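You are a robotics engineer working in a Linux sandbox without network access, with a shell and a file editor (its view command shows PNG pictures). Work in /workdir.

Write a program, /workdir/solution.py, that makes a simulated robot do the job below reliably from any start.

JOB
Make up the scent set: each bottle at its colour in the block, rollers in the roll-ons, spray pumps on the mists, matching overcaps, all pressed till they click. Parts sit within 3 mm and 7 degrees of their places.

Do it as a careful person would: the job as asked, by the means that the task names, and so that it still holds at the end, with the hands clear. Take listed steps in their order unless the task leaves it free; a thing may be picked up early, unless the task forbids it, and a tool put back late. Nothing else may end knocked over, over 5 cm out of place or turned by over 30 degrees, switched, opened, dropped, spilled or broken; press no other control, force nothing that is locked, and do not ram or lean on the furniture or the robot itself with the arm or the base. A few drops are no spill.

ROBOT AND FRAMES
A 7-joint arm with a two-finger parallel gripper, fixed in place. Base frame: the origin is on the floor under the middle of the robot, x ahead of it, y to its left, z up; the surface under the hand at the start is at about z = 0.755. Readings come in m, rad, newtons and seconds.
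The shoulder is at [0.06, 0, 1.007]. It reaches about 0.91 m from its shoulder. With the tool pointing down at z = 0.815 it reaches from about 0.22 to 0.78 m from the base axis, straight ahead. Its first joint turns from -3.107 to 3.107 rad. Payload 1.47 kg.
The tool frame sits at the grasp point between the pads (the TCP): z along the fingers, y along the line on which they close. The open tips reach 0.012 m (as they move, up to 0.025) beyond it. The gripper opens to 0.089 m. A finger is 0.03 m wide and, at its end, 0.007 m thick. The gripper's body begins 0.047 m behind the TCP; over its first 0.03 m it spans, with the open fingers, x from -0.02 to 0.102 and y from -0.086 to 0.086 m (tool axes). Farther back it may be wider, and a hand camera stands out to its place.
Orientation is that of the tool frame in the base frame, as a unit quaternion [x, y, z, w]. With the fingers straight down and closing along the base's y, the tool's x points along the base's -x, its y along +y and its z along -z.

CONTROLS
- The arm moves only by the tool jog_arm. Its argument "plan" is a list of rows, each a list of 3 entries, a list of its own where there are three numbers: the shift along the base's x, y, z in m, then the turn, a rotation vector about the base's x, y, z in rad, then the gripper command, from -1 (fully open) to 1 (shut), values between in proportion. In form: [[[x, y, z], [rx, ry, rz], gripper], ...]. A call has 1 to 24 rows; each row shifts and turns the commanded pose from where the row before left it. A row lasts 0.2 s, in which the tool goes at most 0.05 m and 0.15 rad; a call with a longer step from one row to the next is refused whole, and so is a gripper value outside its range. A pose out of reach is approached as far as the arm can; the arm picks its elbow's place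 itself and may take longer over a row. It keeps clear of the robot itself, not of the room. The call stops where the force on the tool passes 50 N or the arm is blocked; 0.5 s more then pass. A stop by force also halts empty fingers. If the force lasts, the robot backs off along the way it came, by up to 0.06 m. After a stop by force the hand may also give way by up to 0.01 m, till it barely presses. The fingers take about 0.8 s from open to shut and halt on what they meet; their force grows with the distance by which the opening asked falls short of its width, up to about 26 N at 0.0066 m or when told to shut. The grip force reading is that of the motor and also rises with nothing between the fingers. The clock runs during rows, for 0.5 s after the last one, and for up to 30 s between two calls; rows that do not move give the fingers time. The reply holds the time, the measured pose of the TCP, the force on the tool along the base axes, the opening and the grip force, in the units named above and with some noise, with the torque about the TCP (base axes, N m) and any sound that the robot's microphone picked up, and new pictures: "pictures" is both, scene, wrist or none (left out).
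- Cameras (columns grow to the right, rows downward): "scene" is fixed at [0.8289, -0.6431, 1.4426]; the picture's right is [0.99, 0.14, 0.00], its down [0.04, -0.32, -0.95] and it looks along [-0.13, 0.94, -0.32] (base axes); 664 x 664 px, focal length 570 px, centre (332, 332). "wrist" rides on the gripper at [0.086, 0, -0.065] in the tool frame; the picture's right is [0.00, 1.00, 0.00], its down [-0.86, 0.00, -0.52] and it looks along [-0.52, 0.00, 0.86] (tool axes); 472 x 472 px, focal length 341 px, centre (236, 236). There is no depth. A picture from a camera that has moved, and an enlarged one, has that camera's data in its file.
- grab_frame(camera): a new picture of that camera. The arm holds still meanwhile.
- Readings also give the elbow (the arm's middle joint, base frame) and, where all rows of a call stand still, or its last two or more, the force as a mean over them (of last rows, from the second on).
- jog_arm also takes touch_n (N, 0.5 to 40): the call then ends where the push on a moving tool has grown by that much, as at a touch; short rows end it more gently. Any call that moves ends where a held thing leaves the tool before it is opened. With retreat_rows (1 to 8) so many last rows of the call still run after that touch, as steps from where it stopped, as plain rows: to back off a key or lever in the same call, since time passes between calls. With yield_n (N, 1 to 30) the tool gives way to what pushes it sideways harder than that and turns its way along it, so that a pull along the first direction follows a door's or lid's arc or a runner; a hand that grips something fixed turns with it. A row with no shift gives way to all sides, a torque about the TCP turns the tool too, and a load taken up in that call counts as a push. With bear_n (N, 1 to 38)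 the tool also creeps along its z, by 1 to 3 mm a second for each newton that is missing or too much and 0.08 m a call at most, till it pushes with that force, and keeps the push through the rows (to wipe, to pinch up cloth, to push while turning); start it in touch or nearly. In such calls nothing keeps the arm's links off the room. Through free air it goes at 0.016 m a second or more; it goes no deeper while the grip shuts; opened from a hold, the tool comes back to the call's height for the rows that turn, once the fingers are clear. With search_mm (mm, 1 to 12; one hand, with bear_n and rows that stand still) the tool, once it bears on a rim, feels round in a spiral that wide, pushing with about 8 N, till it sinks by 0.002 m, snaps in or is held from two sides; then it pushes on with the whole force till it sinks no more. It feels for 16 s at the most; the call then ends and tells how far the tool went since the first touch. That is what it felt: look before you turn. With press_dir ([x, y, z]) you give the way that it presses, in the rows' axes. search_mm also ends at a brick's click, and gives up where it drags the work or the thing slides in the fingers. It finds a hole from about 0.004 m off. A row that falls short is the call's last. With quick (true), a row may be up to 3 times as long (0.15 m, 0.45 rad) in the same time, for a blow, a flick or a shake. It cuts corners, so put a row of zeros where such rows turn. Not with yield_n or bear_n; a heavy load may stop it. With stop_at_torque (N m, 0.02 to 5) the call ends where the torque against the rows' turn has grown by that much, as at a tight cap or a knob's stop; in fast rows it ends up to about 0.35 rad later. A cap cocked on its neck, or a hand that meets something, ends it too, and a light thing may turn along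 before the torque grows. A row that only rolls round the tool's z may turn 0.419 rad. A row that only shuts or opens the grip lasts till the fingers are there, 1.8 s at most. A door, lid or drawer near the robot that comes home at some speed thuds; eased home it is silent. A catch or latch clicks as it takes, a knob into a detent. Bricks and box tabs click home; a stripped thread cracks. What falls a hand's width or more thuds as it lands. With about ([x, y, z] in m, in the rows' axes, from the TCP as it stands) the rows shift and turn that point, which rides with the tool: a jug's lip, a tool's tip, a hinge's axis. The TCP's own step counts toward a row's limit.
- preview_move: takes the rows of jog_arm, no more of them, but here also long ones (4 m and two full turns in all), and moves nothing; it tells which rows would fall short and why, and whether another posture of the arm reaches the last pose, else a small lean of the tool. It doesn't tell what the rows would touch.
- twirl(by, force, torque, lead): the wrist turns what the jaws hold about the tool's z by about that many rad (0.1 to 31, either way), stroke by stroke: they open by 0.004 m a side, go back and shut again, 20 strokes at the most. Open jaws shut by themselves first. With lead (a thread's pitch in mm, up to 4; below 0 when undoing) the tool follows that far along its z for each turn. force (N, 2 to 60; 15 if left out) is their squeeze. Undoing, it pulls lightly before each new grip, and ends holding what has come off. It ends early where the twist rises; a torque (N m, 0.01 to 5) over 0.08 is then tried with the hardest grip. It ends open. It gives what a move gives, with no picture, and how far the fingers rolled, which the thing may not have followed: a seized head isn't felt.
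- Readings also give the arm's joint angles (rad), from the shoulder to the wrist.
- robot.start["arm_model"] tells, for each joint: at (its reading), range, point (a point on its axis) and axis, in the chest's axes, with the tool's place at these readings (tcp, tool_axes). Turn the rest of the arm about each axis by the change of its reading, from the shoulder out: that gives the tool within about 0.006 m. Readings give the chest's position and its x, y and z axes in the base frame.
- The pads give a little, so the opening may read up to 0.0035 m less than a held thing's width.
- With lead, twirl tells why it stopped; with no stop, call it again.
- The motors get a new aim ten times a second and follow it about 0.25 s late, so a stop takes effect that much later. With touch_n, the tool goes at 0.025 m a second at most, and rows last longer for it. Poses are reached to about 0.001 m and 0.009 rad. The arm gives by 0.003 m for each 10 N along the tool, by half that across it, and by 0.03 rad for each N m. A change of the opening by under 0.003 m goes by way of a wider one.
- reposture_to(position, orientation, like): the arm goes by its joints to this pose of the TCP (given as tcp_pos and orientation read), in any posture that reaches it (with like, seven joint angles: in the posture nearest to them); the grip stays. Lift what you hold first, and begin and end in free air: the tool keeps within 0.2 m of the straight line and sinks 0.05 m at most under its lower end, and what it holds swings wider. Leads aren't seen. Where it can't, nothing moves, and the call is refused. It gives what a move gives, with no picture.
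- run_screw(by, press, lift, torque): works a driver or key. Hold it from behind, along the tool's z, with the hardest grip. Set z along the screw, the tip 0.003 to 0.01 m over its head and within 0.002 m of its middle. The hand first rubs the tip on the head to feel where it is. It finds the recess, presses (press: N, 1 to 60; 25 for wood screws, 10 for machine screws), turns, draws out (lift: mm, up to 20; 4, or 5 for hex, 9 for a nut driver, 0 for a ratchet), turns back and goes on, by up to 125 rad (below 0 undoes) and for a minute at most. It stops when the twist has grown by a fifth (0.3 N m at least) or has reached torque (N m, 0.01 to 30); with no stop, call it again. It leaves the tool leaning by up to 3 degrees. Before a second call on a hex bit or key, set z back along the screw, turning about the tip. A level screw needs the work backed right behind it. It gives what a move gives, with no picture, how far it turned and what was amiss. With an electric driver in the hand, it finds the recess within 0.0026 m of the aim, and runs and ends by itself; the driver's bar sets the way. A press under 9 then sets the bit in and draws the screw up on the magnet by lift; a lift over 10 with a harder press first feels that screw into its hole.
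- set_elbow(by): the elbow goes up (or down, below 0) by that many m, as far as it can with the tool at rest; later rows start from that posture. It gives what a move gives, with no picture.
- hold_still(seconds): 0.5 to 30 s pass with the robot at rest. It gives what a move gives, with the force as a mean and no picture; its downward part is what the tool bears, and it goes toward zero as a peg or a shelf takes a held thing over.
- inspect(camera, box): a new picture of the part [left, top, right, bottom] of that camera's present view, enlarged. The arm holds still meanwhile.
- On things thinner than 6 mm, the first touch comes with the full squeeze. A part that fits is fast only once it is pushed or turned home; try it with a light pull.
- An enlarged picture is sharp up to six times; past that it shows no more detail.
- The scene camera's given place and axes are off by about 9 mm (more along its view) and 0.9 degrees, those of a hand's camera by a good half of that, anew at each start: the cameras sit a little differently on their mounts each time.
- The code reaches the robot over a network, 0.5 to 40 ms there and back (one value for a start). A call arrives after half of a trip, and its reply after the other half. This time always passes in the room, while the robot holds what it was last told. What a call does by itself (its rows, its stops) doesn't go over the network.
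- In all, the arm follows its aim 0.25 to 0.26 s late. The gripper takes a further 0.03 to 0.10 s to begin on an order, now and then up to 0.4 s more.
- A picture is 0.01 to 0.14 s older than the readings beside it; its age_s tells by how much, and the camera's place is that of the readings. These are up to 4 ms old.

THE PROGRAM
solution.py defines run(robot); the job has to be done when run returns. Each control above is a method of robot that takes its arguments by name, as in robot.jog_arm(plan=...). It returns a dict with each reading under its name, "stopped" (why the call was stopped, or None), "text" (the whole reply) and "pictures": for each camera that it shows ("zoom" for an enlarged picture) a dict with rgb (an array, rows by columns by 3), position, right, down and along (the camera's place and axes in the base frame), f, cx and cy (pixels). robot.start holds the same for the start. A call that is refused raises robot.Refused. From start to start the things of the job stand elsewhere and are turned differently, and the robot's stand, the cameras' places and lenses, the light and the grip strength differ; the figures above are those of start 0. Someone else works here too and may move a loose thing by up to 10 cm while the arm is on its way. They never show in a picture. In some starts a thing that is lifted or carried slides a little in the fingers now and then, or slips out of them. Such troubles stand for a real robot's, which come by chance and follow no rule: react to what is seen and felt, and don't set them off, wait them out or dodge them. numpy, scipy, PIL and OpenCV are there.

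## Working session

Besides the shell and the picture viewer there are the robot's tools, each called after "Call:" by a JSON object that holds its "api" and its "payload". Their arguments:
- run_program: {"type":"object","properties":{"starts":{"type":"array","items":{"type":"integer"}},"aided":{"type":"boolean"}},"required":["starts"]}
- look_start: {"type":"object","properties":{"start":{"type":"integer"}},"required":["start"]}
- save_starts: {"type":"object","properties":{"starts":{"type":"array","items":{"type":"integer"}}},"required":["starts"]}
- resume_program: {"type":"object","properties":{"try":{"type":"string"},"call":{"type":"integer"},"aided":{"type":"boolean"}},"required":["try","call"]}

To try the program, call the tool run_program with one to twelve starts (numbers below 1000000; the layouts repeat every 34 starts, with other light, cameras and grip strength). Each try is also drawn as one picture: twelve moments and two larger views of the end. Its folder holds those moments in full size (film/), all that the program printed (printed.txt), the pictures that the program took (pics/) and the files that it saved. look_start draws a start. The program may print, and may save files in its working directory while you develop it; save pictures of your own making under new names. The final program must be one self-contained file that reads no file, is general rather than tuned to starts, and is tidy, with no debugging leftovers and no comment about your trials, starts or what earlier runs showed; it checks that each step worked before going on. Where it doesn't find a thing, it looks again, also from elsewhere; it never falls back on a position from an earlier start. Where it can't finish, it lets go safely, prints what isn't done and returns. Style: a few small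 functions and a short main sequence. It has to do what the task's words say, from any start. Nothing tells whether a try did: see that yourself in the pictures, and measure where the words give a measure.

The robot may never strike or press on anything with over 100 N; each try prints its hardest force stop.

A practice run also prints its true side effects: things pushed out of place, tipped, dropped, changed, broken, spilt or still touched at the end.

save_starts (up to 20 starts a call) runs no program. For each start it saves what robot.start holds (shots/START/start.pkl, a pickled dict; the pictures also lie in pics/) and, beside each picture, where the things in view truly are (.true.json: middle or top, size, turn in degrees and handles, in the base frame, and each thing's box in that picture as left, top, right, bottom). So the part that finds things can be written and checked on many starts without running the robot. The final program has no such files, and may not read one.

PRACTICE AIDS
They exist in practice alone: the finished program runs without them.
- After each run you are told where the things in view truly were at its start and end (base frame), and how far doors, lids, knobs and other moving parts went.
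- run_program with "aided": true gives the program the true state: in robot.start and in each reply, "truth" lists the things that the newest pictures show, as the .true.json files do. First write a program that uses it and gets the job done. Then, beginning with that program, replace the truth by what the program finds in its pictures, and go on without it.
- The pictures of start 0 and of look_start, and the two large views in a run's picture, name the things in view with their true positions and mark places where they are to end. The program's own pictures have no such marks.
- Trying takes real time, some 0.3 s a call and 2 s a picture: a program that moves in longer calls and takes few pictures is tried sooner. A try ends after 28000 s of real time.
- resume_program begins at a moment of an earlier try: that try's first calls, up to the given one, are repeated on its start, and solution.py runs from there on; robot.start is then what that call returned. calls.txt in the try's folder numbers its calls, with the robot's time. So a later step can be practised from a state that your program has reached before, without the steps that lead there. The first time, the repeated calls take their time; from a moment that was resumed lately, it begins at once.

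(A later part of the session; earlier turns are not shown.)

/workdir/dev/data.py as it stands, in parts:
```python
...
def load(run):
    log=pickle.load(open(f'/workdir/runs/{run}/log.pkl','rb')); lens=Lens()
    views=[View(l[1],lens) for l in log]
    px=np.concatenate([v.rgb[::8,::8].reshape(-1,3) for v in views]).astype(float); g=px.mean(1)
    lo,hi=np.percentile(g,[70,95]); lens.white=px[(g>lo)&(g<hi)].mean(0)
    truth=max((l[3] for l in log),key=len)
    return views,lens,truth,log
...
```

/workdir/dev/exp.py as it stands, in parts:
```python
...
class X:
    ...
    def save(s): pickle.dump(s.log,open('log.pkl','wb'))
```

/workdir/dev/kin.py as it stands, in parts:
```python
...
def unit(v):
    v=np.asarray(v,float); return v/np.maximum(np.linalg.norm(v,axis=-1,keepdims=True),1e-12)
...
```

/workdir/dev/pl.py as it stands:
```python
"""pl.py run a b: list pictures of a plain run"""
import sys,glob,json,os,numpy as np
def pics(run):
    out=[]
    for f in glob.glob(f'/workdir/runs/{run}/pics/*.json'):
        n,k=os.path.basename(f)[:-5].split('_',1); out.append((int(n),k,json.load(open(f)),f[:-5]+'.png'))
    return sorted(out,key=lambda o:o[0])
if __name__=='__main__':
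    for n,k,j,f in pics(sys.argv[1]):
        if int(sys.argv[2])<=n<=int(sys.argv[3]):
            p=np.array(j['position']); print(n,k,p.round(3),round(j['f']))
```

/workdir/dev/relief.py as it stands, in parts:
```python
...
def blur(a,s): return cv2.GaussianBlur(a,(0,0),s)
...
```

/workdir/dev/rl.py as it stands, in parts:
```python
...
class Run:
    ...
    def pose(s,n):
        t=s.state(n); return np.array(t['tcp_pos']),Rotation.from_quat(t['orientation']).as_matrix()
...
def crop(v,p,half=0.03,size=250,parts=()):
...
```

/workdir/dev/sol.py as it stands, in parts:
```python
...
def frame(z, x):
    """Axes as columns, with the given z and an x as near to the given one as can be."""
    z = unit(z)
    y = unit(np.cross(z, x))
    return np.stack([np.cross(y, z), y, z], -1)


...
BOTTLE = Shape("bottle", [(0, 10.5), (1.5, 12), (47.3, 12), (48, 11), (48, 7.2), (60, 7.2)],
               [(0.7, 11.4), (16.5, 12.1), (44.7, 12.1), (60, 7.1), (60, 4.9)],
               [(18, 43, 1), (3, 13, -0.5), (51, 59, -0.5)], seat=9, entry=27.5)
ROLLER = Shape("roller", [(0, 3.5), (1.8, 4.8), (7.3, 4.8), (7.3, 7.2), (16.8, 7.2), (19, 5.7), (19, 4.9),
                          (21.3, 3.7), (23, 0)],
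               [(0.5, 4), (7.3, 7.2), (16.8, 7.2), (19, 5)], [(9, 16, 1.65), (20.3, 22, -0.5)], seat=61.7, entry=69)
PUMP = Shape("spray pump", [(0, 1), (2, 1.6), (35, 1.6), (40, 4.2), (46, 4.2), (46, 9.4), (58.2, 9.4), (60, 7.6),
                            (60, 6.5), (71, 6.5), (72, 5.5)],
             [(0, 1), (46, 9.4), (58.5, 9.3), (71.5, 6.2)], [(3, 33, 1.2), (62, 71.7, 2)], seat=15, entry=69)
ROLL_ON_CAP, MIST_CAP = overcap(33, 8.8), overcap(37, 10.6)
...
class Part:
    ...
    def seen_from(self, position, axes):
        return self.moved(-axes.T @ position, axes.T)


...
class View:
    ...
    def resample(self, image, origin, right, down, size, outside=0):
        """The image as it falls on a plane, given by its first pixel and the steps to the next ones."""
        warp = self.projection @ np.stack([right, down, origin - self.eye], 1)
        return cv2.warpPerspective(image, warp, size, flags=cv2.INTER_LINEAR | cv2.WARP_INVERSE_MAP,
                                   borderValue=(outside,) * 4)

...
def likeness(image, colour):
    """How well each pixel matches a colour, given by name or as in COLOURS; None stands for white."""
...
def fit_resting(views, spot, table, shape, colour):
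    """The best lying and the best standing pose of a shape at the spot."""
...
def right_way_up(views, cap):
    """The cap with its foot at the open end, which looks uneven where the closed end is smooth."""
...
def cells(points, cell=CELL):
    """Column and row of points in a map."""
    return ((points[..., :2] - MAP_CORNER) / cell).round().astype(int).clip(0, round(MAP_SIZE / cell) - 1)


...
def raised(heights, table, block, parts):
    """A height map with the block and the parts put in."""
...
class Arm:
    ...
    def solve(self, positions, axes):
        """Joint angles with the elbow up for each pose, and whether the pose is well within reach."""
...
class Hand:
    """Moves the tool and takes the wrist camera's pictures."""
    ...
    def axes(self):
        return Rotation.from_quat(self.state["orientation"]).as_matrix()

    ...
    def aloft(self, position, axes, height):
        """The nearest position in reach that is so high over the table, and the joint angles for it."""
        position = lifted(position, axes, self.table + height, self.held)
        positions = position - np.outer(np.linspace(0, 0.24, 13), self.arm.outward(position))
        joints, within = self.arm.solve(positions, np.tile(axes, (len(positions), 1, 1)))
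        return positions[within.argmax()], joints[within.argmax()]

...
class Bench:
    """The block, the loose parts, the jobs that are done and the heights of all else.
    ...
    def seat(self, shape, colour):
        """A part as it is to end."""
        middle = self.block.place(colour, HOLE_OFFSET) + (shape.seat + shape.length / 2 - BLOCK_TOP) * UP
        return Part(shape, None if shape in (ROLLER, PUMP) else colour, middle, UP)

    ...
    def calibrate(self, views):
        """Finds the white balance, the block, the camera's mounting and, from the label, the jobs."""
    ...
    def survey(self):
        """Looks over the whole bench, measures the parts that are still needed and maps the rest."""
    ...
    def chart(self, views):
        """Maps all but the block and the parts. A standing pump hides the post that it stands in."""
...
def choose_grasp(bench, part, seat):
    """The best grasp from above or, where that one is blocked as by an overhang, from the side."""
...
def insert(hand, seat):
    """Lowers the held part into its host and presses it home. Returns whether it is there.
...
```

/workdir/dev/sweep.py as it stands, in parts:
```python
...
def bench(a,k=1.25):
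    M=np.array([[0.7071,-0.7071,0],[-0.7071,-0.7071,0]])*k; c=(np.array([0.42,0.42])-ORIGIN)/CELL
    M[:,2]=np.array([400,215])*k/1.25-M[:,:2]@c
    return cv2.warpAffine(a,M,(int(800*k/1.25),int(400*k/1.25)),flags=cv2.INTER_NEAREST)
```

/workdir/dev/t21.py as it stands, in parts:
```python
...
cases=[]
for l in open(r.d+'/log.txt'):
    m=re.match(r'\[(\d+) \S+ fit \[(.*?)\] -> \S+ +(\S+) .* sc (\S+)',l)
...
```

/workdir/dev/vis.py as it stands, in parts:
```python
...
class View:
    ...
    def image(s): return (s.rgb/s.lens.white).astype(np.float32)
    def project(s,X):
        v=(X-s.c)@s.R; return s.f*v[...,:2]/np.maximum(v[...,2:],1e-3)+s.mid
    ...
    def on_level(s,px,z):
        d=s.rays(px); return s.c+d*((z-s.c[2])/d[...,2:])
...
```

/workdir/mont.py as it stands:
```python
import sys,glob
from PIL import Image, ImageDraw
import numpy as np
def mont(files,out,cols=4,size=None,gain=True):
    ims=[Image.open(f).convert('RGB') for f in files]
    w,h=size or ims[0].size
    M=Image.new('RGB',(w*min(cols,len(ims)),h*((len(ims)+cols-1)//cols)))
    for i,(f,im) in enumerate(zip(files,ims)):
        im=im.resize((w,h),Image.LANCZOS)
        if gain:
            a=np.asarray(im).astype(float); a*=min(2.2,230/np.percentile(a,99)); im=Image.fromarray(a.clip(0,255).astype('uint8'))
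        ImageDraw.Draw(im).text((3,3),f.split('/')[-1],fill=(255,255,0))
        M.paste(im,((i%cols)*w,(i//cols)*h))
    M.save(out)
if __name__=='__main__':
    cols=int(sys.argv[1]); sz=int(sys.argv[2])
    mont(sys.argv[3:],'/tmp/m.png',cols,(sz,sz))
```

View /tmp/m.png

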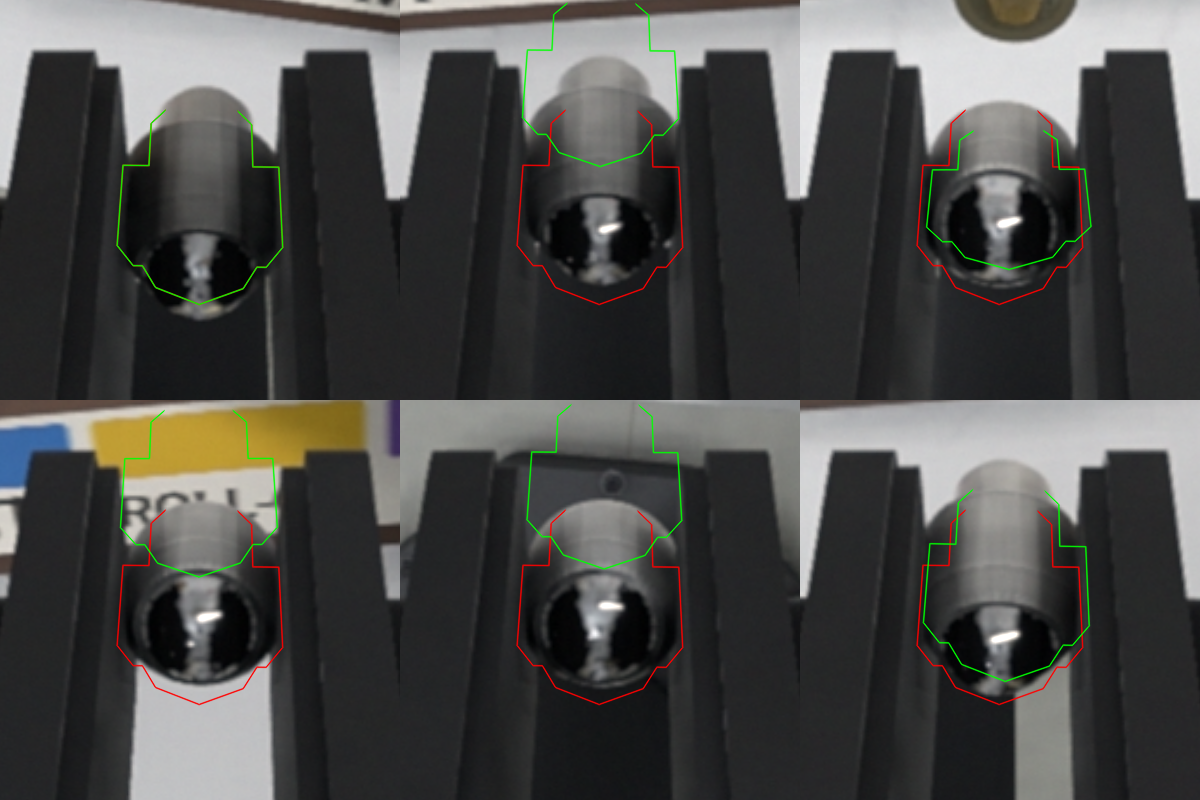

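```bash
cd /workdir/dev; cat > plain.py <<'E'
"""views of a plain run"""
from rl import *
from pl import pics
import sol
r0=Run('019_start278')
p0=r0.start['pictures']['wrist']; A0=Rotation.from_quat(r0.start['orientation']).as_matrix()
CAM=A0.T@frame(p0['along'],p0['right']); EYE=A0.T@(np.array(p0['position'])-r0.start['tcp_pos'])
class Rob:
    start=r0.start
class Plain:
    def __init__(s,name,start=None):
        s.L=[p for p in pics(name) if p[0]>0]; s.P={n:(j,f) for n,k,j,f in s.L}
        rob=Rob(); rob.start=start or r0.start
        s.hand=Hand(rob); s.bench=Bench(s.hand)
        s.sv=[s.V(p[0]) for p in s.L[:35]]; extra=iter([s.V(p[0]) for p in s.L[35:37]])
        s.hand.station=lambda *a:next(extra); s.bench.calibrate(s.sv)
    def V(s,n):
        j,f=s.P[n]; A=frame(j['along'],j['right'])@CAM.T
        return View({**j,'rgb':np.array(Image.open(f).convert('RGB'))},np.array(j['position'])-A@EYE,A,s.hand.lens)
def hm(h,c,half=0.09,k=4):
    lo=cells(np.array(c)-half); hi=cells(np.array(c)+half); a=h[lo[1]:hi[1],lo[0]:hi[0]]
    return cv2.resize(cv2.applyColorMap((a/0.07*255).clip(0,255).astype(np.uint8),cv2.COLORMAP_TURBO)[::-1,:,::-1],None,fx=k,fy=k,interpolation=cv2.INTER_NEAREST)
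def gdesc(p,r):
    h=p.seen_from(r.position,r.axes); ax=r.axes.clip(-1,1)
    return ' '.join(map(str,('cost %.2f'%r.cost,'direct' if r.direct else 'RESTAGE','SIDE'*bool(r.aside.any())+'w',round(r.width*1e3),'tilt %.0f'%np.degrees(np.arccos(-ax[2,2])),'roll %.0f'%np.degrees(np.arcsin(ax[2,1])),'a %.0f'%np.degrees(np.arctan2(h.axis[0],-h.axis[2])),h.middle*1e3,'blocked',r.blocked)))
E
cat > t71.py <<'E'
from plain import *
r=Run('019_start288')
block,table,heights,bare,loose,done,p,g=pickle.load(open(r.d+'/plan515.pkl','rb'))
fix=lambda s:next(o for o in (BOTTLE,ROLLER,PUMP,ROLL_ON_CAP,MIST_CAP) if o.name==s.name and abs(o.length-s.length)<1e-4)
for q in loose: q.shape=fix(q.shape)
done=[(fix(s),c) for s,c in done]
R=Plain('018_start288',r.start); b=R.bench
all_loose=r.survey(r.surveys[0])[4]
for q in all_loose: q.shape=fix(q.shape)
b.loose=all_loose; b.chart(R.sv); b.loose=loose; b.done=done
h18=b.heights.copy()
ims=[hm(raised(h,table,block,loose),p.middle) for h in (h18,heights)]
Image.fromarray(np.hstack(ims)).save('/tmp/m.png')
for h in (h18,heights):
    b.heights=h; b.loose=loose; b.mishaps=[]
    for k in range(4):
        g=choose_grasp(b,p,b.seat(PUMP,'purple')); print(gdesc(p,g))
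        b.loose=[q for q in loose if q.colour!='pink']; g2=choose_grasp(b,p,b.seat(PUMP,'purple')); print('      no pink:',gdesc(p,g2)); b.loose=loose
        b.mishaps.append((p.middle,g.axes))
E
python3 t71.py; python3 - <<'E'
import sys; sys.path.insert(0,'/workdir/dev')
from pl import *
P=pics('018_start282')
for a,b in zip(P,P[1:]):
    if a[1]=='wrist' and b[1]!='wrist' and np.allclose(a[2]['position'],b[2]['position'],atol=2e-3): print(b[0],b[1],end='; ')
E
cd ..; grep -H "INSERT.*False off" runs/01[4-9]_*/log.txt | sed 's/runs\///; s/\/log.txt//; s/  */ /g' | cut -c1-150;  cat runs/01[4-9]_*/log.txt | grep -c INSERT; cat runs/01[4-9]_*/log.txt | grep SETBACK | sed 's/.*SETBACK//' | sort | uniq -c | sort -rn
```

```text
cost 8.17 RESTAGE w 3 tilt 15 roll 15 a 90 [28.  -0.  21.5] blocked True
      no pink: cost 4.62 RESTAGE w 19 tilt 0 roll -0 a 90 [-25.   -0.   18.5] blocked False
cost 12.18 direct w 19 tilt 41 roll 30 a 60 [-22.    0.   27.5] blocked True
      no pink: cost 5.36 RESTAGE w 13 tilt 15 roll -15 a 90 [-40.   -0.   21.5] blocked False
cost 12.36 direct w 19 tilt 54 roll 15 a -38 [ 0.   0.  35.5] blocked True
      no pink: cost 5.36 RESTAGE w 13 tilt 15 roll -15 a 90 [-40.   -0.   21.5] blocked False
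cost 13.68 direct w 19 tilt 41 roll 30 a 60 [-22.    0.   27.5] blocked True
      no pink: cost 5.36 RESTAGE w 13 tilt 15 roll -15 a 90 [-40.   -0.   21.5] blocked False
cost 9.17 RESTAGE w 3 tilt 15 roll 15 a 90 [28.  -0.  21.5] blocked True
      no pink: cost 4.62 RESTAGE w 19 tilt 0 roll -0 a 90 [-25.   -0.   18.5] blocked False
cost 12.18 direct w 19 tilt 41 roll 30 a 60 [-22.    0.   27.5] blocked True
      no pink: cost 5.36 RESTAGE w 13 tilt 15 roll -15 a 90 [-40.   -0.   21.5] blocked False
cost 12.36 direct w 19 tilt 54 roll 15 a -38 [ 0.   0.  35.5] blocked True
      no pink: cost 5.36 RESTAGE w 13 tilt 15 roll -15 a 90 [-40.   -0.   21.5] blocked False
cost 13.68 direct w 19 tilt 41 roll 30 a 60 [-22.    0.   27.5] blocked True
      no pink: cost 5.36 RESTAGE w 13 tilt 15 roll -15 a 90 [-40.   -0.   21.5] blocked False
316 zoom; 341 zoom; 367 zoom; 393 zoom; 418 zoom; 444 zoom; 467 zoom; 491 zoom; 546 zoom; 571 zoom; 595 zoom; 619 zoom; 644 zoom; 668 zoom; 759 zoom; 794 zoom; 809 zoom; 825 zoom; 710
     12  the fingers met something on the way
      7  the overcap is no longer where it was
      6  the part slipped out of the fingers
      4  the roller is no longer where it was
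      3  no roller was found
      3  a move was refused: it found no way there; nothing moved
      2  the arm did not get to its goal
```

View /tmp/m.png

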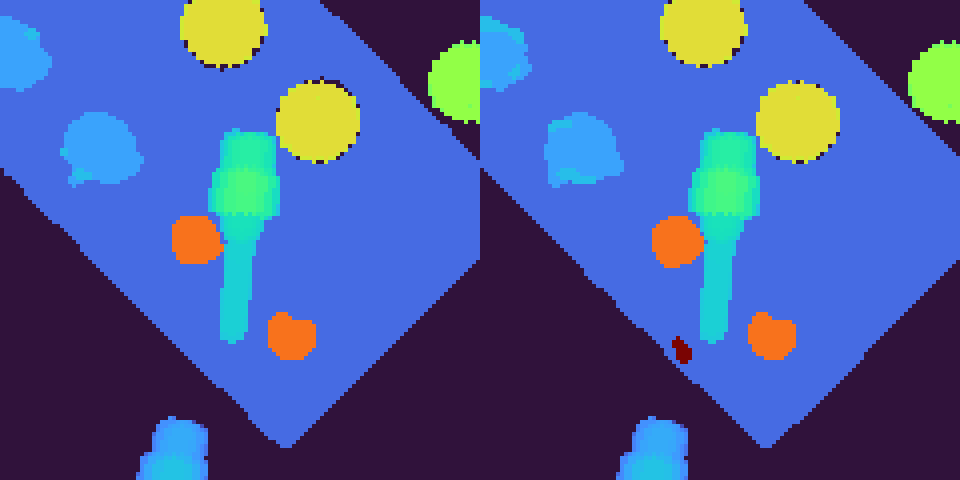

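```bash
cd /workdir; python3 dev/pl.py 018_start282 668 850 | tr '\n' ';'; cd runs/018_start282/pics; python3 /workdir/mont.py 6 250 $(python3 -c "
import sys; sys.path.insert(0,'/workdir/dev')
from pl import *
print(' '.join([f for n,k,j,f in pics('018_start282') if 670<=n<=850][:30]))"); tail -150 ../calls.txt | awk '{printf "%s %s %s; ",$1,$2,substr($4,1,3)}'
```

```text
668 zoom [0.194 0.546 0.955] 605;676 zoom [0.193 0.545 0.999] 974;679 wrist [0.295 0.358 1.038] 341;682 zoom [0.575 0.244 0.992] 1071;693 wrist [0.437 0.512 0.885] 341;697 wrist [0.294 0.356 1.039] 341;701 zoom [0.436 0.511 0.886] 619;712 wrist [0.295 0.36  1.034] 341;716 wrist [0.436 0.511 0.887] 341;720 wrist [0.296 0.359 1.038] 341;724 zoom [0.437 0.513 0.886] 619;735 wrist [0.296 0.355 1.035] 341;739 wrist [0.436 0.512 0.887] 341;743 wrist [0.293 0.355 1.04 ] 341;747 zoom [0.436 0.512 0.886] 619;758 wrist [0.295 0.357 1.033] 341;759 zoom [0.295 0.357 1.033] 619;770 zoom [0.431 0.194 0.998] 926;773 zoom [0.436 0.366 0.998] 925;776 zoom [0.264 0.366 0.998] 924;779 wrist [0.295 0.357 1.038] 341;782 zoom [0.447 0.225 0.902] 845;793 wrist [0.367 0.378 0.991] 341;794 zoom [0.367 0.378 0.991] 600;804 wrist [0.294 0.358 1.034] 341;808 wrist [0.374 0.401 0.997] 341;809 zoom [0.374 0.401 0.997] 600;820 wrist [0.295 0.357 1.033] 341;824 wrist [0.372 0.4   0.998] 341;825 zoom [0.372 0.4   0.998] 600;833 zoom [0.366 0.379 1.04 ] 999;624 795.0 hol; 625 795.0 gra; 626 798.0 rep; 627 799.5 jog; 628 799.5 ins; 629 800.9 jog; 630 805.5 jog; 631 806.2 jog; 632 807.4 jog; 633 808.7 jog; 634 810.1 jog; 635 815.4 jog; 636 820.5 jog; 637 821.3 jog; 638 821.3 gra; 639 826.7 jog; 640 829.8 jog; 641 830.8 hol; 642 830.9 gra; 643 836.3 jog; 644 839.2 jog; 645 840.0 jog; 646 840.0 ins; 647 841.1 jog; 648 842.2 jog; 649 843.3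 jog; 650 844.4 jog; 651 861.5 jog; 652 862.4 jog; 653 867.7 jog; 654 870.6 jog; 655 871.7 hol; 656 871.7 gra; 657 877.1 jog; 658 880.0 jog; 659 880.9 jog; 660 880.9 gra; 661 886.3 jog; 662 889.2 jog; 663 890.2 hol; 664 890.3 gra; 665 895.7 jog; 666 898.6 jog; 667 899.3 jog; 668 899.4 ins; 669 900.5 jog; 670 901.6 jog; 671 902.7 jog; 672 903.7 jog; 673 920.9 jog; 674 921.8 jog; 675 927.1 jog; 676 930.0 jog; 677 931.1 hol; 678 931.1 gra; 679 936.5 jog; 680 939.4 jog; 681 940.2 jog; 682 940.2 gra; 683 945.8 jog; 684 948.7 jog; 685 949.7 hol; 686 949.8 gra; 687 955.1 jog; 688 958.1 jog; 689 958.8 jog; 690 958.8 ins; 691 959.9 jog; 692 961.0 jog; 693 962.1 jog; 694 963.2 jog; 695 980.3 jog; 696 981.2 jog; 697 986.5 jog; 698 989.7 jog; 699 990.7 hol; 700 990.8 gra; 701 990.8 ins; 702 996.3 jog; 703 1000.0 jog; 704 1000.8 jog; 705 1005.9 jog; 706 1006.9 jog; 707 1008.2 jog; 708 1009.9 jog; 709 1011.3 jog; 710 1013.0 rep; 711 1014.1 hol; 712 1014.1 ins; 713 1016.6 rep; 714 1017.6 hol; 715 1017.6 ins; 716 1020.1 rep; 717 1021.1 hol; 718 1021.1 ins; 719 1023.5 rep; 720 1024.5 hol; 721 1024.6 gra; 722 1026.9 rep; 723 1028.2 jog; 724 1028.3 ins; 725 1029.6 jog; 726 1034.3 jog; 727 1035.2 jog; 728 1036.5 jog; 729 1037.9 jog; 730 1043.2 jog; 731 1048.6 jog; 732 1049.3 jog; 733 1050.0 jog; 734 1050.1 gra; 735 1050.1 ins; 736 1051.4 jog; 737 1052.6 jog; 738 1053.8 jog; 739 1054.9 jog; 740 1072.1 jog; 741 1072.8 jog; 742 1078.2 jog; 743 1080.6 jog; 744 1081.7 hol; 745 1081.7 gra; 746 1087.1 jog; 747 1087.8 jog; 748 1088.7 jog; 749 1088.7 gra; 750 1088.7 ins; 751 1089.8 jog; 752 1091.0 jog; 753 1092.1 jog; 754 1093.2 jog; 755 1110.3 jog; 756 1111.1 jog; 757 1116.4 jog; 758 1118.8 jog; 759 1119.8 hol; 760 1119.8 gra; 761 1125.2 jog; 762 1126.2 jog; 763 1126.9 jog; 764 1127.0 gra; 765 1127.0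 ins; 766 1128.4 jog; 767 1130.7 jog; 768 1132.6 jog; 769 1134.5 jog; 770 1135.8 jog; 771 1137.1 jog; 772 1138.5 jog; 773 1138.5 ins; 
```

View /tmp/m.png

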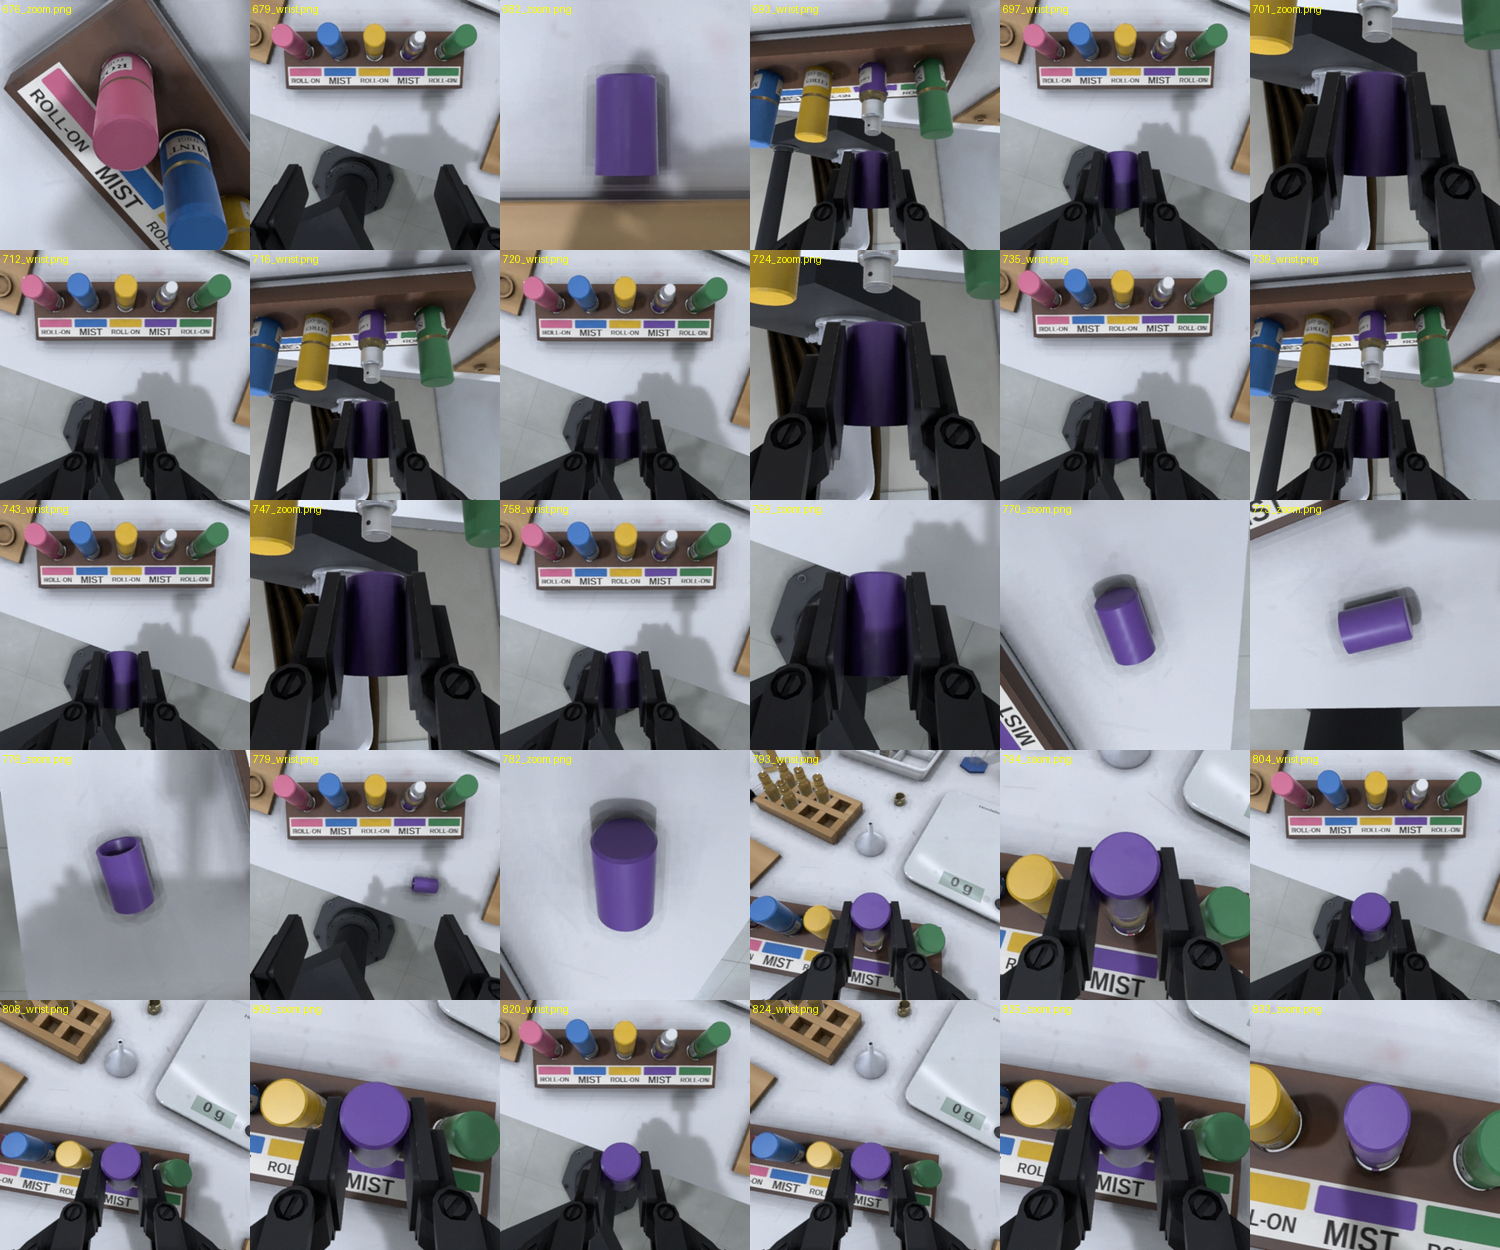

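```bash
cd /workdir/dev
cat > t72.py <<'E'
from plain import *
R=Plain('018_start282'); b=R.bench
spot=np.array([.583,.25,.767])
vs=[]
for n,k,j,f in R.L:
    if k=='zoom' and n<300:
        v=R.V(n); px=v.project(spot)
        if np.abs(px-len(v.rgb)/2).max()<70: vs.append((n,v))
print([n for n,v in vs])
views=[v for n,v in vs][:3]
for i in range(3):
  for p in fit_resting(views,spot,R.hand.table,MIST_CAP,'purple'):
    print(p.middle*1e3,p.axis*10,round(p.score,2),right_way_up(views,p).axis*10)
ims=[crop(v,spot*1e3,0.035,400) for v in views]
v=R.V(794); seat=b.seat(MIST_CAP,'purple'); v2=R.V(782)
lay=max(fit_resting([R.V(n) for n in (770,773,776)],np.array([.385,.28,.767]),R.hand.table,MIST_CAP,'purple'),key=lambda p:p.score); print(lay.middle,lay.score)
Image.fromarray(np.hstack(ims)).save('/tmp/m.png')
E
python3 t72.py; cd ..; grep -H GRASP runs/01[4-9]_*/log.txt | awk '{for(i=1;i<=NF;i++) if($i=="cost" && $(i+1)>5.5) print}' | sed 's/runs\///; s/\/log.txt//; s/  */ /g; s/GRASP//' | cut -c1-140
```

```text
[194, 197, 200]
[581.8 250.3 767.3] [6.6 7.5 0.1] 0.88 [-6.6 -7.5 -0.1]
[580.1 247.9 773.3] [-1.7  1.4 -9.8] 0.36 [ 1.7 -1.4  9.8]
[581.8 250.3 767.3] [6.6 7.5 0.1] 0.88 [-6.6 -7.5 -0.1]
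[582.1 245.4 779.1] [-4.  -0.9 -9.1] 0.4 [4.  0.9 9.1]
[581.8 250.3 767.2] [6.5 7.6 0.1] 0.88 [-6.5 -7.6 -0.1]
[583.9 247.6 778.1] [ 3.1 -0.6  9.5] 0.37 [ 3.1 -0.6  9.5]
[0.4 0.3 0.8] 0.6064855456352234
014_start69:[491 649s]  spray None [466.8 176.2 773.1] ax 90 sc 0.75 cost 5.71 RESTAGE w 13 tilt 17 roll -15 a -98 [44. -0. 17.5] t 4.4
015_start102:[557 711s]  roller None [716.9 279.2 762.7] ax 87 sc 0.63 cost 11.32 direct w 14 tilt 37 roll 15 a -53 [-10. -0. 25.5] t 3.7
015_start102:[579 746s]  roller None [716.8 279.2 762.8] ax 89 sc 0.69 cost 12.64 direct w 14 tilt 36 roll -0 a -53 [-10. -0. 25.5] t 3.5
015_start102:[600 780s]  roller None [716.8 279.3 762.8] ax 89 sc 0.67 cost 13.99 direct w 14 tilt 59 roll -0 a -30 [-10. -0. 23.5] t 2.9
015_start107:[360 452s]  bottle pink [284.9 787.1 766.8] ax 91 sc 0.74 cost 6.65 RESTAGE w 24 tilt 39 roll 15 a 128 [ 8. 0. 39.5] t 0.8
015_start114:[532 708s]  spray None [590.7 -24.6 764. ] ax 90 sc 0.88 cost 10.63 direct w 19 tilt 42 roll 30 a 60 [-19. 0. 32.5] t 1.3
015_start114:[555 742s]  spray None [590.4 -24.6 763.9] ax 90 sc 0.87 cost 12.12 direct w 19 tilt 41 roll 30 a 60 [-19. 0. 32.5] t 1.4
015_start114:[577 776s]  spray None [590.6 -24.3 764. ] ax 90 sc 0.87 cost 13.62 direct w 19 tilt 41 roll 30 a 60 [-19. 0. 32.5] t 1.4
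015_start114:[601 811s]  spray None [590.5 -24.6 763.9] ax 90 sc 0.86 cost 15.12 direct w 19 tilt 41 roll 30 a 60 [-19. 0. 32.5] t 1.3
015_start114:[625 846s]  spray None [590.7 -24.6 763.9] ax 90 sc 0.86 cost 16.61 direct w 19 tilt 41 roll 30 a 60 [-19. 0. 32.5] t 1.3
015_start114:[648 881s]  spray None [590.7 -24.5 764.3] ax 90 sc 0.88 cost 18.11 direct w 19 tilt 42 roll 30 a 60 [-19. 0. 32.5] t 1.4
015_start118:[565 787s]  spray None [616.2 35.9 773.7] ax 90 sc 0.91 cost 8.32 RESTAGE w 3 tilt 17 roll 15 a 82 [30. 0. 17.5] t 4.4
016_start136:[575 745s]  roller None [716.5 279.1 761.7] ax 87 sc 0.65 cost 5.66 RESTAGE SIDEw 23 tilt 15 roll 3 a -108 [-3. 0. 22.] t 6.5
016_start136:[627 822s]  roller None [716.6 279.4 762.2] ax 87 sc 0.69 cost 7.81 RESTAGE SIDEw 23 tilt 15 roll 3 a 71 [-0. 0. 22.] t 6.1
016_start137:[656 836s]  spray None [466.8 176.1 773. ] ax 90 sc 0.85 cost 5.76 RESTAGE w 13 tilt 17 roll -15 a -98 [44. 0. 17.5] t 6.3
016_start170:[567 720s]  roller None [716.8 278.5 762.8] ax 91 sc 0.62 cost 7.67 direct w 14 tilt 46 roll -0 a -45 [-7. 0. 24.5] t 1.4
019_start288:[515 646s]  spray None [615.7 36.5 773.5] ax 90 sc 0.89 cost 9.17 RESTAGE w 3 tilt 15 roll 15 a 90 [28. -0. 21.5] t 4.9
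019_start295:[462 550s]  spray None [592.3 116.3 764.4] ax 89 sc 0.82 cost 5.76 RESTAGE w 3 tilt 16 roll -15 a -82 [-17. 0. 20.5] t 0.9
```

View /tmp/m.png

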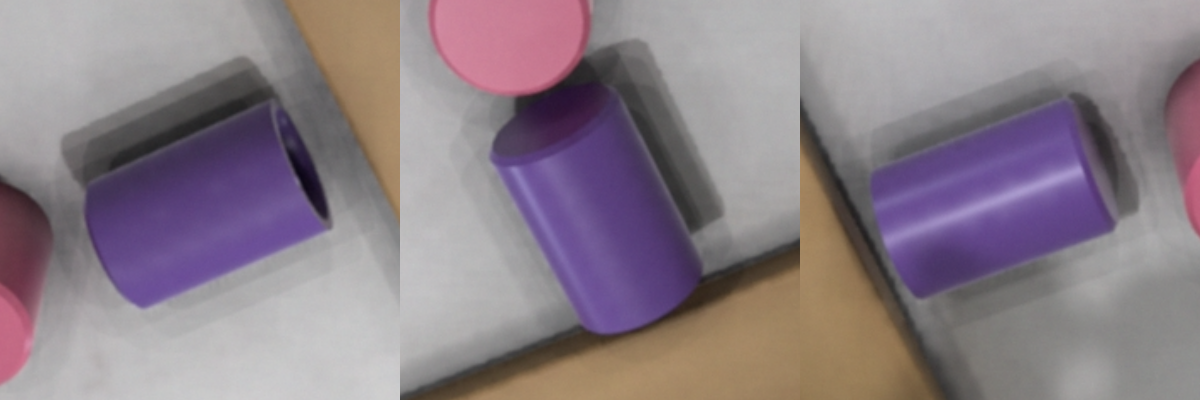

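```bash
cd /workdir/dev; cat > t73.py <<'E'
"""collect cap views from runs 018 (plain) and 019"""
from plain import *
import json,re
out=[]
def spots_of(start):
    t=json.load(open(glob.glob(f'/workdir/shots/{start%34}/pics/*scene*.true.json')[0]))
    return t
for d in sorted(glob.glob('/workdir/runs/01[89]_start*')):
    name=os.path.basename(d); R=Plain(name); b=R.bench
    Z=[n for n,k,j,f in R.L if k=='zoom']; first=next(n for n,k,j,f in R.L[37:] if k=='wrist')
    Z=[n for n in Z if n<first]; 
    for i in range(0,len(Z)-2,3):
        views=[R.V(n) for n in Z[i:i+3]]
        # aim point
        A=np.zeros((3,3));c=np.zeros(3)
        for v in views:
            dd=unit(v.on_level([len(v.rgb)/2]*2,0.77)-v.eye); M=np.eye(3)-np.outer(dd,dd); A+=M; c+=M@v.eye
        spot=np.linalg.solve(A,c)
        for col in COLOURS:
            v=views[1]; k=len(v.rgb); m=likeness(v.image(),col)[k//2-40:k//2+40,k//2-40:k//2+40].mean()
            if m>0.35 and spot[1]<0.45 and spot[0]>0.38:
                shape=MIST_CAP if col in('blue','purple') else ROLL_ON_CAP
                p=max(fit_resting(views,spot,R.hand.table,shape,col),key=lambda p:p.score)
                if p.score>0.6: out.append((name,Z[i],views,p))
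    print(name,len(out),flush=True)
pickle.dump(out,open('/tmp/caps.pkl','wb'))
E
time python3 t73.py | tail -3
cat > t74.py <<'E'
from plain import *
C=pickle.load(open('/tmp/caps.pkl','rb'))
rows=[]
for name,n,views,cap in C:
    T=[]
    for view, side in product(views, (-1, 1)):
        end = cap.middle + side * cap.axis * cap.shape.length / 2
        facing = side * unit(view.eye - end) @ cap.axis
        if facing > 0.2:
            down, right = frame(cap.axis, view.eye - end).T[:2] * 2 * MM
            face = view.resample(blur(view.image().max(2), 1.5), end - 5.5 * right - 1.5 * down, right, down, (12, 4))
            T.append((side,round(facing,2),round(float(np.log(abs(np.diff(np.log(face + 0.02), 2)).mean() / 0.06 + 1e-3)),2)))
    rows.append((sum(a*b*c for a,b,c in T),name,n,cap.colour,round(cap.axis[2],1),T))
for r in sorted(rows,key=lambda r:abs(r[0]))[:14]: print('%.2f'%r[0],*r[1:5],[tuple(map(float,t)) for t in r[5]])
print(len(rows),sum(r[0]>0 for r in rows))
for r in rows:
    if r[0]>0: print('FLIP %.2f'%r[0],*r[1:5])
E
python3 t74.py
```

```text
019_start302 108
019_start303 111
019_start304 116
0.04 018_start282 194 purple 0.0 [(1.0, 0.36, 0.12)]
-0.19 018_start278 172 yellow 0.0 [(-1.0, 0.28, 0.67)]
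-0.21 019_start278 173 yellow 0.0 [(-1.0, 0.29, 0.71)]
-0.22 019_start300 129 pink -0.0 [(1.0, 0.36, -0.6)]
-0.23 019_start298 130 pink -0.0 [(1.0, 0.4, -0.57)]
-0.31 019_start297 172 yellow -0.0 [(-1.0, 0.22, 0.99), (1.0, 0.34, -0.26)]
-0.32 018_start280 131 pink -0.0 [(1.0, 0.4, -0.81)]
-0.35 018_start293 130 pink 0.0 [(-1.0, 0.24, 1.44)]
-0.35 018_start287 151 blue 0.0 [(-1.0, 0.26, 0.77), (1.0, 0.28, -0.52), (1.0, 0.31, -0.02)]
-0.37 019_start303 152 blue 0.0 [(1.0, 0.28, -1.32)]
-0.38 018_start286 194 purple 0.0 [(1.0, 0.38, -1.0)]
-0.41 018_start275 153 blue -0.0 [(1.0, 0.37, -1.1)]
-0.53 019_start301 130 pink -0.0 [(-1.0, 0.25, 1.26), (1.0, 0.23, -0.95)]
-0.74 018_start276 151 blue -0.0 [(-1.0, 0.35, 0.94), (1.0, 0.31, -1.31)]
116 1
FLIP 0.04 018_start282 194 purple 0.0
real	1m40.120s
user	1m31.065s
sys	0m1.804s
```

```bash
cd /workdir; python3 - <<'E'
import sys; sys.path.insert(0,'/workdir/dev')
from pl import *
P=pics('018_start278')
print(' '.join(f"{n}{k[0]}" for n,k,j,f in P if 925<n<1510))
from mont import mont
E
cd runs/018_start278/pics; python3 /workdir/mont.py 7 200 $(python3 -c "
import sys; sys.path.insert(0,'/workdir/dev')
from pl import *
P=pics('018_start278')
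print(' '.join([f for n,k,j,f in P if 945<=n<=975 or 1072<=n<=1300 and k=='zoom'][:28]))")
```

```text
926w 927z 939z 942z 945z 948w 951z 960w 961z 972w 975w 978w 981w 985w 988w 991w 994w 997w 1000w 1003w 1006w 1009w 1012w 1015w 1018w 1021w 1024w 1027w 1030w 1033w 1036w 1039w 1042w 1045w 1048w 1051w 1054w 1057w 1060w 1063w 1066w 1069w 1072w 1076w 1079w 1080z 1083z 1086z 1089z 1092z 1095z 1098z 1101z 1104z 1107z 1110z 1113z 1116z 1119z 1122z 1125z 1128z 1131z 1134z 1137z 1141z 1144z 1147z 1150z 1153z 1156z 1159z 1162z 1165z 1168z 1171z 1174z 1177z 1180z 1183z 1186z 1189z 1192z 1195z 1198z 1201z 1204z 1207z 1210z 1214z 1217z 1220z 1223z 1226z 1229w 1232z 1244w 1247w 1250w 1253w 1256w 1259w 1262w 1265w 1268w 1271w 1274w 1277w 1280w 1283w 1286w 1289w 1292w 1295w 1299w 1302w 1305w 1308w 1311w 1314w 1317w 1320w 1323w 1326w 1329w 1332w 1335w 1338w 1341w 1344w 1347w 1350w 1353z 1356z 1359z 1362z 1365z 1368z 1371z 1374z 1377z 1380z 1383z 1386z 1390z 1393z 1396z 1399z 1402z 1405z 1408z 1411z 1414z 1417z 1420z 1423z 1426z 1429z 1432z 1435z 1438z 1441z 1444z 1447z 1450z 1453z 1456z 1459z 1462z 1465z 1469z 1472z 1475z 1478z 1481z 1484z 1487z 1490w 1493z 1504w 1505z
```

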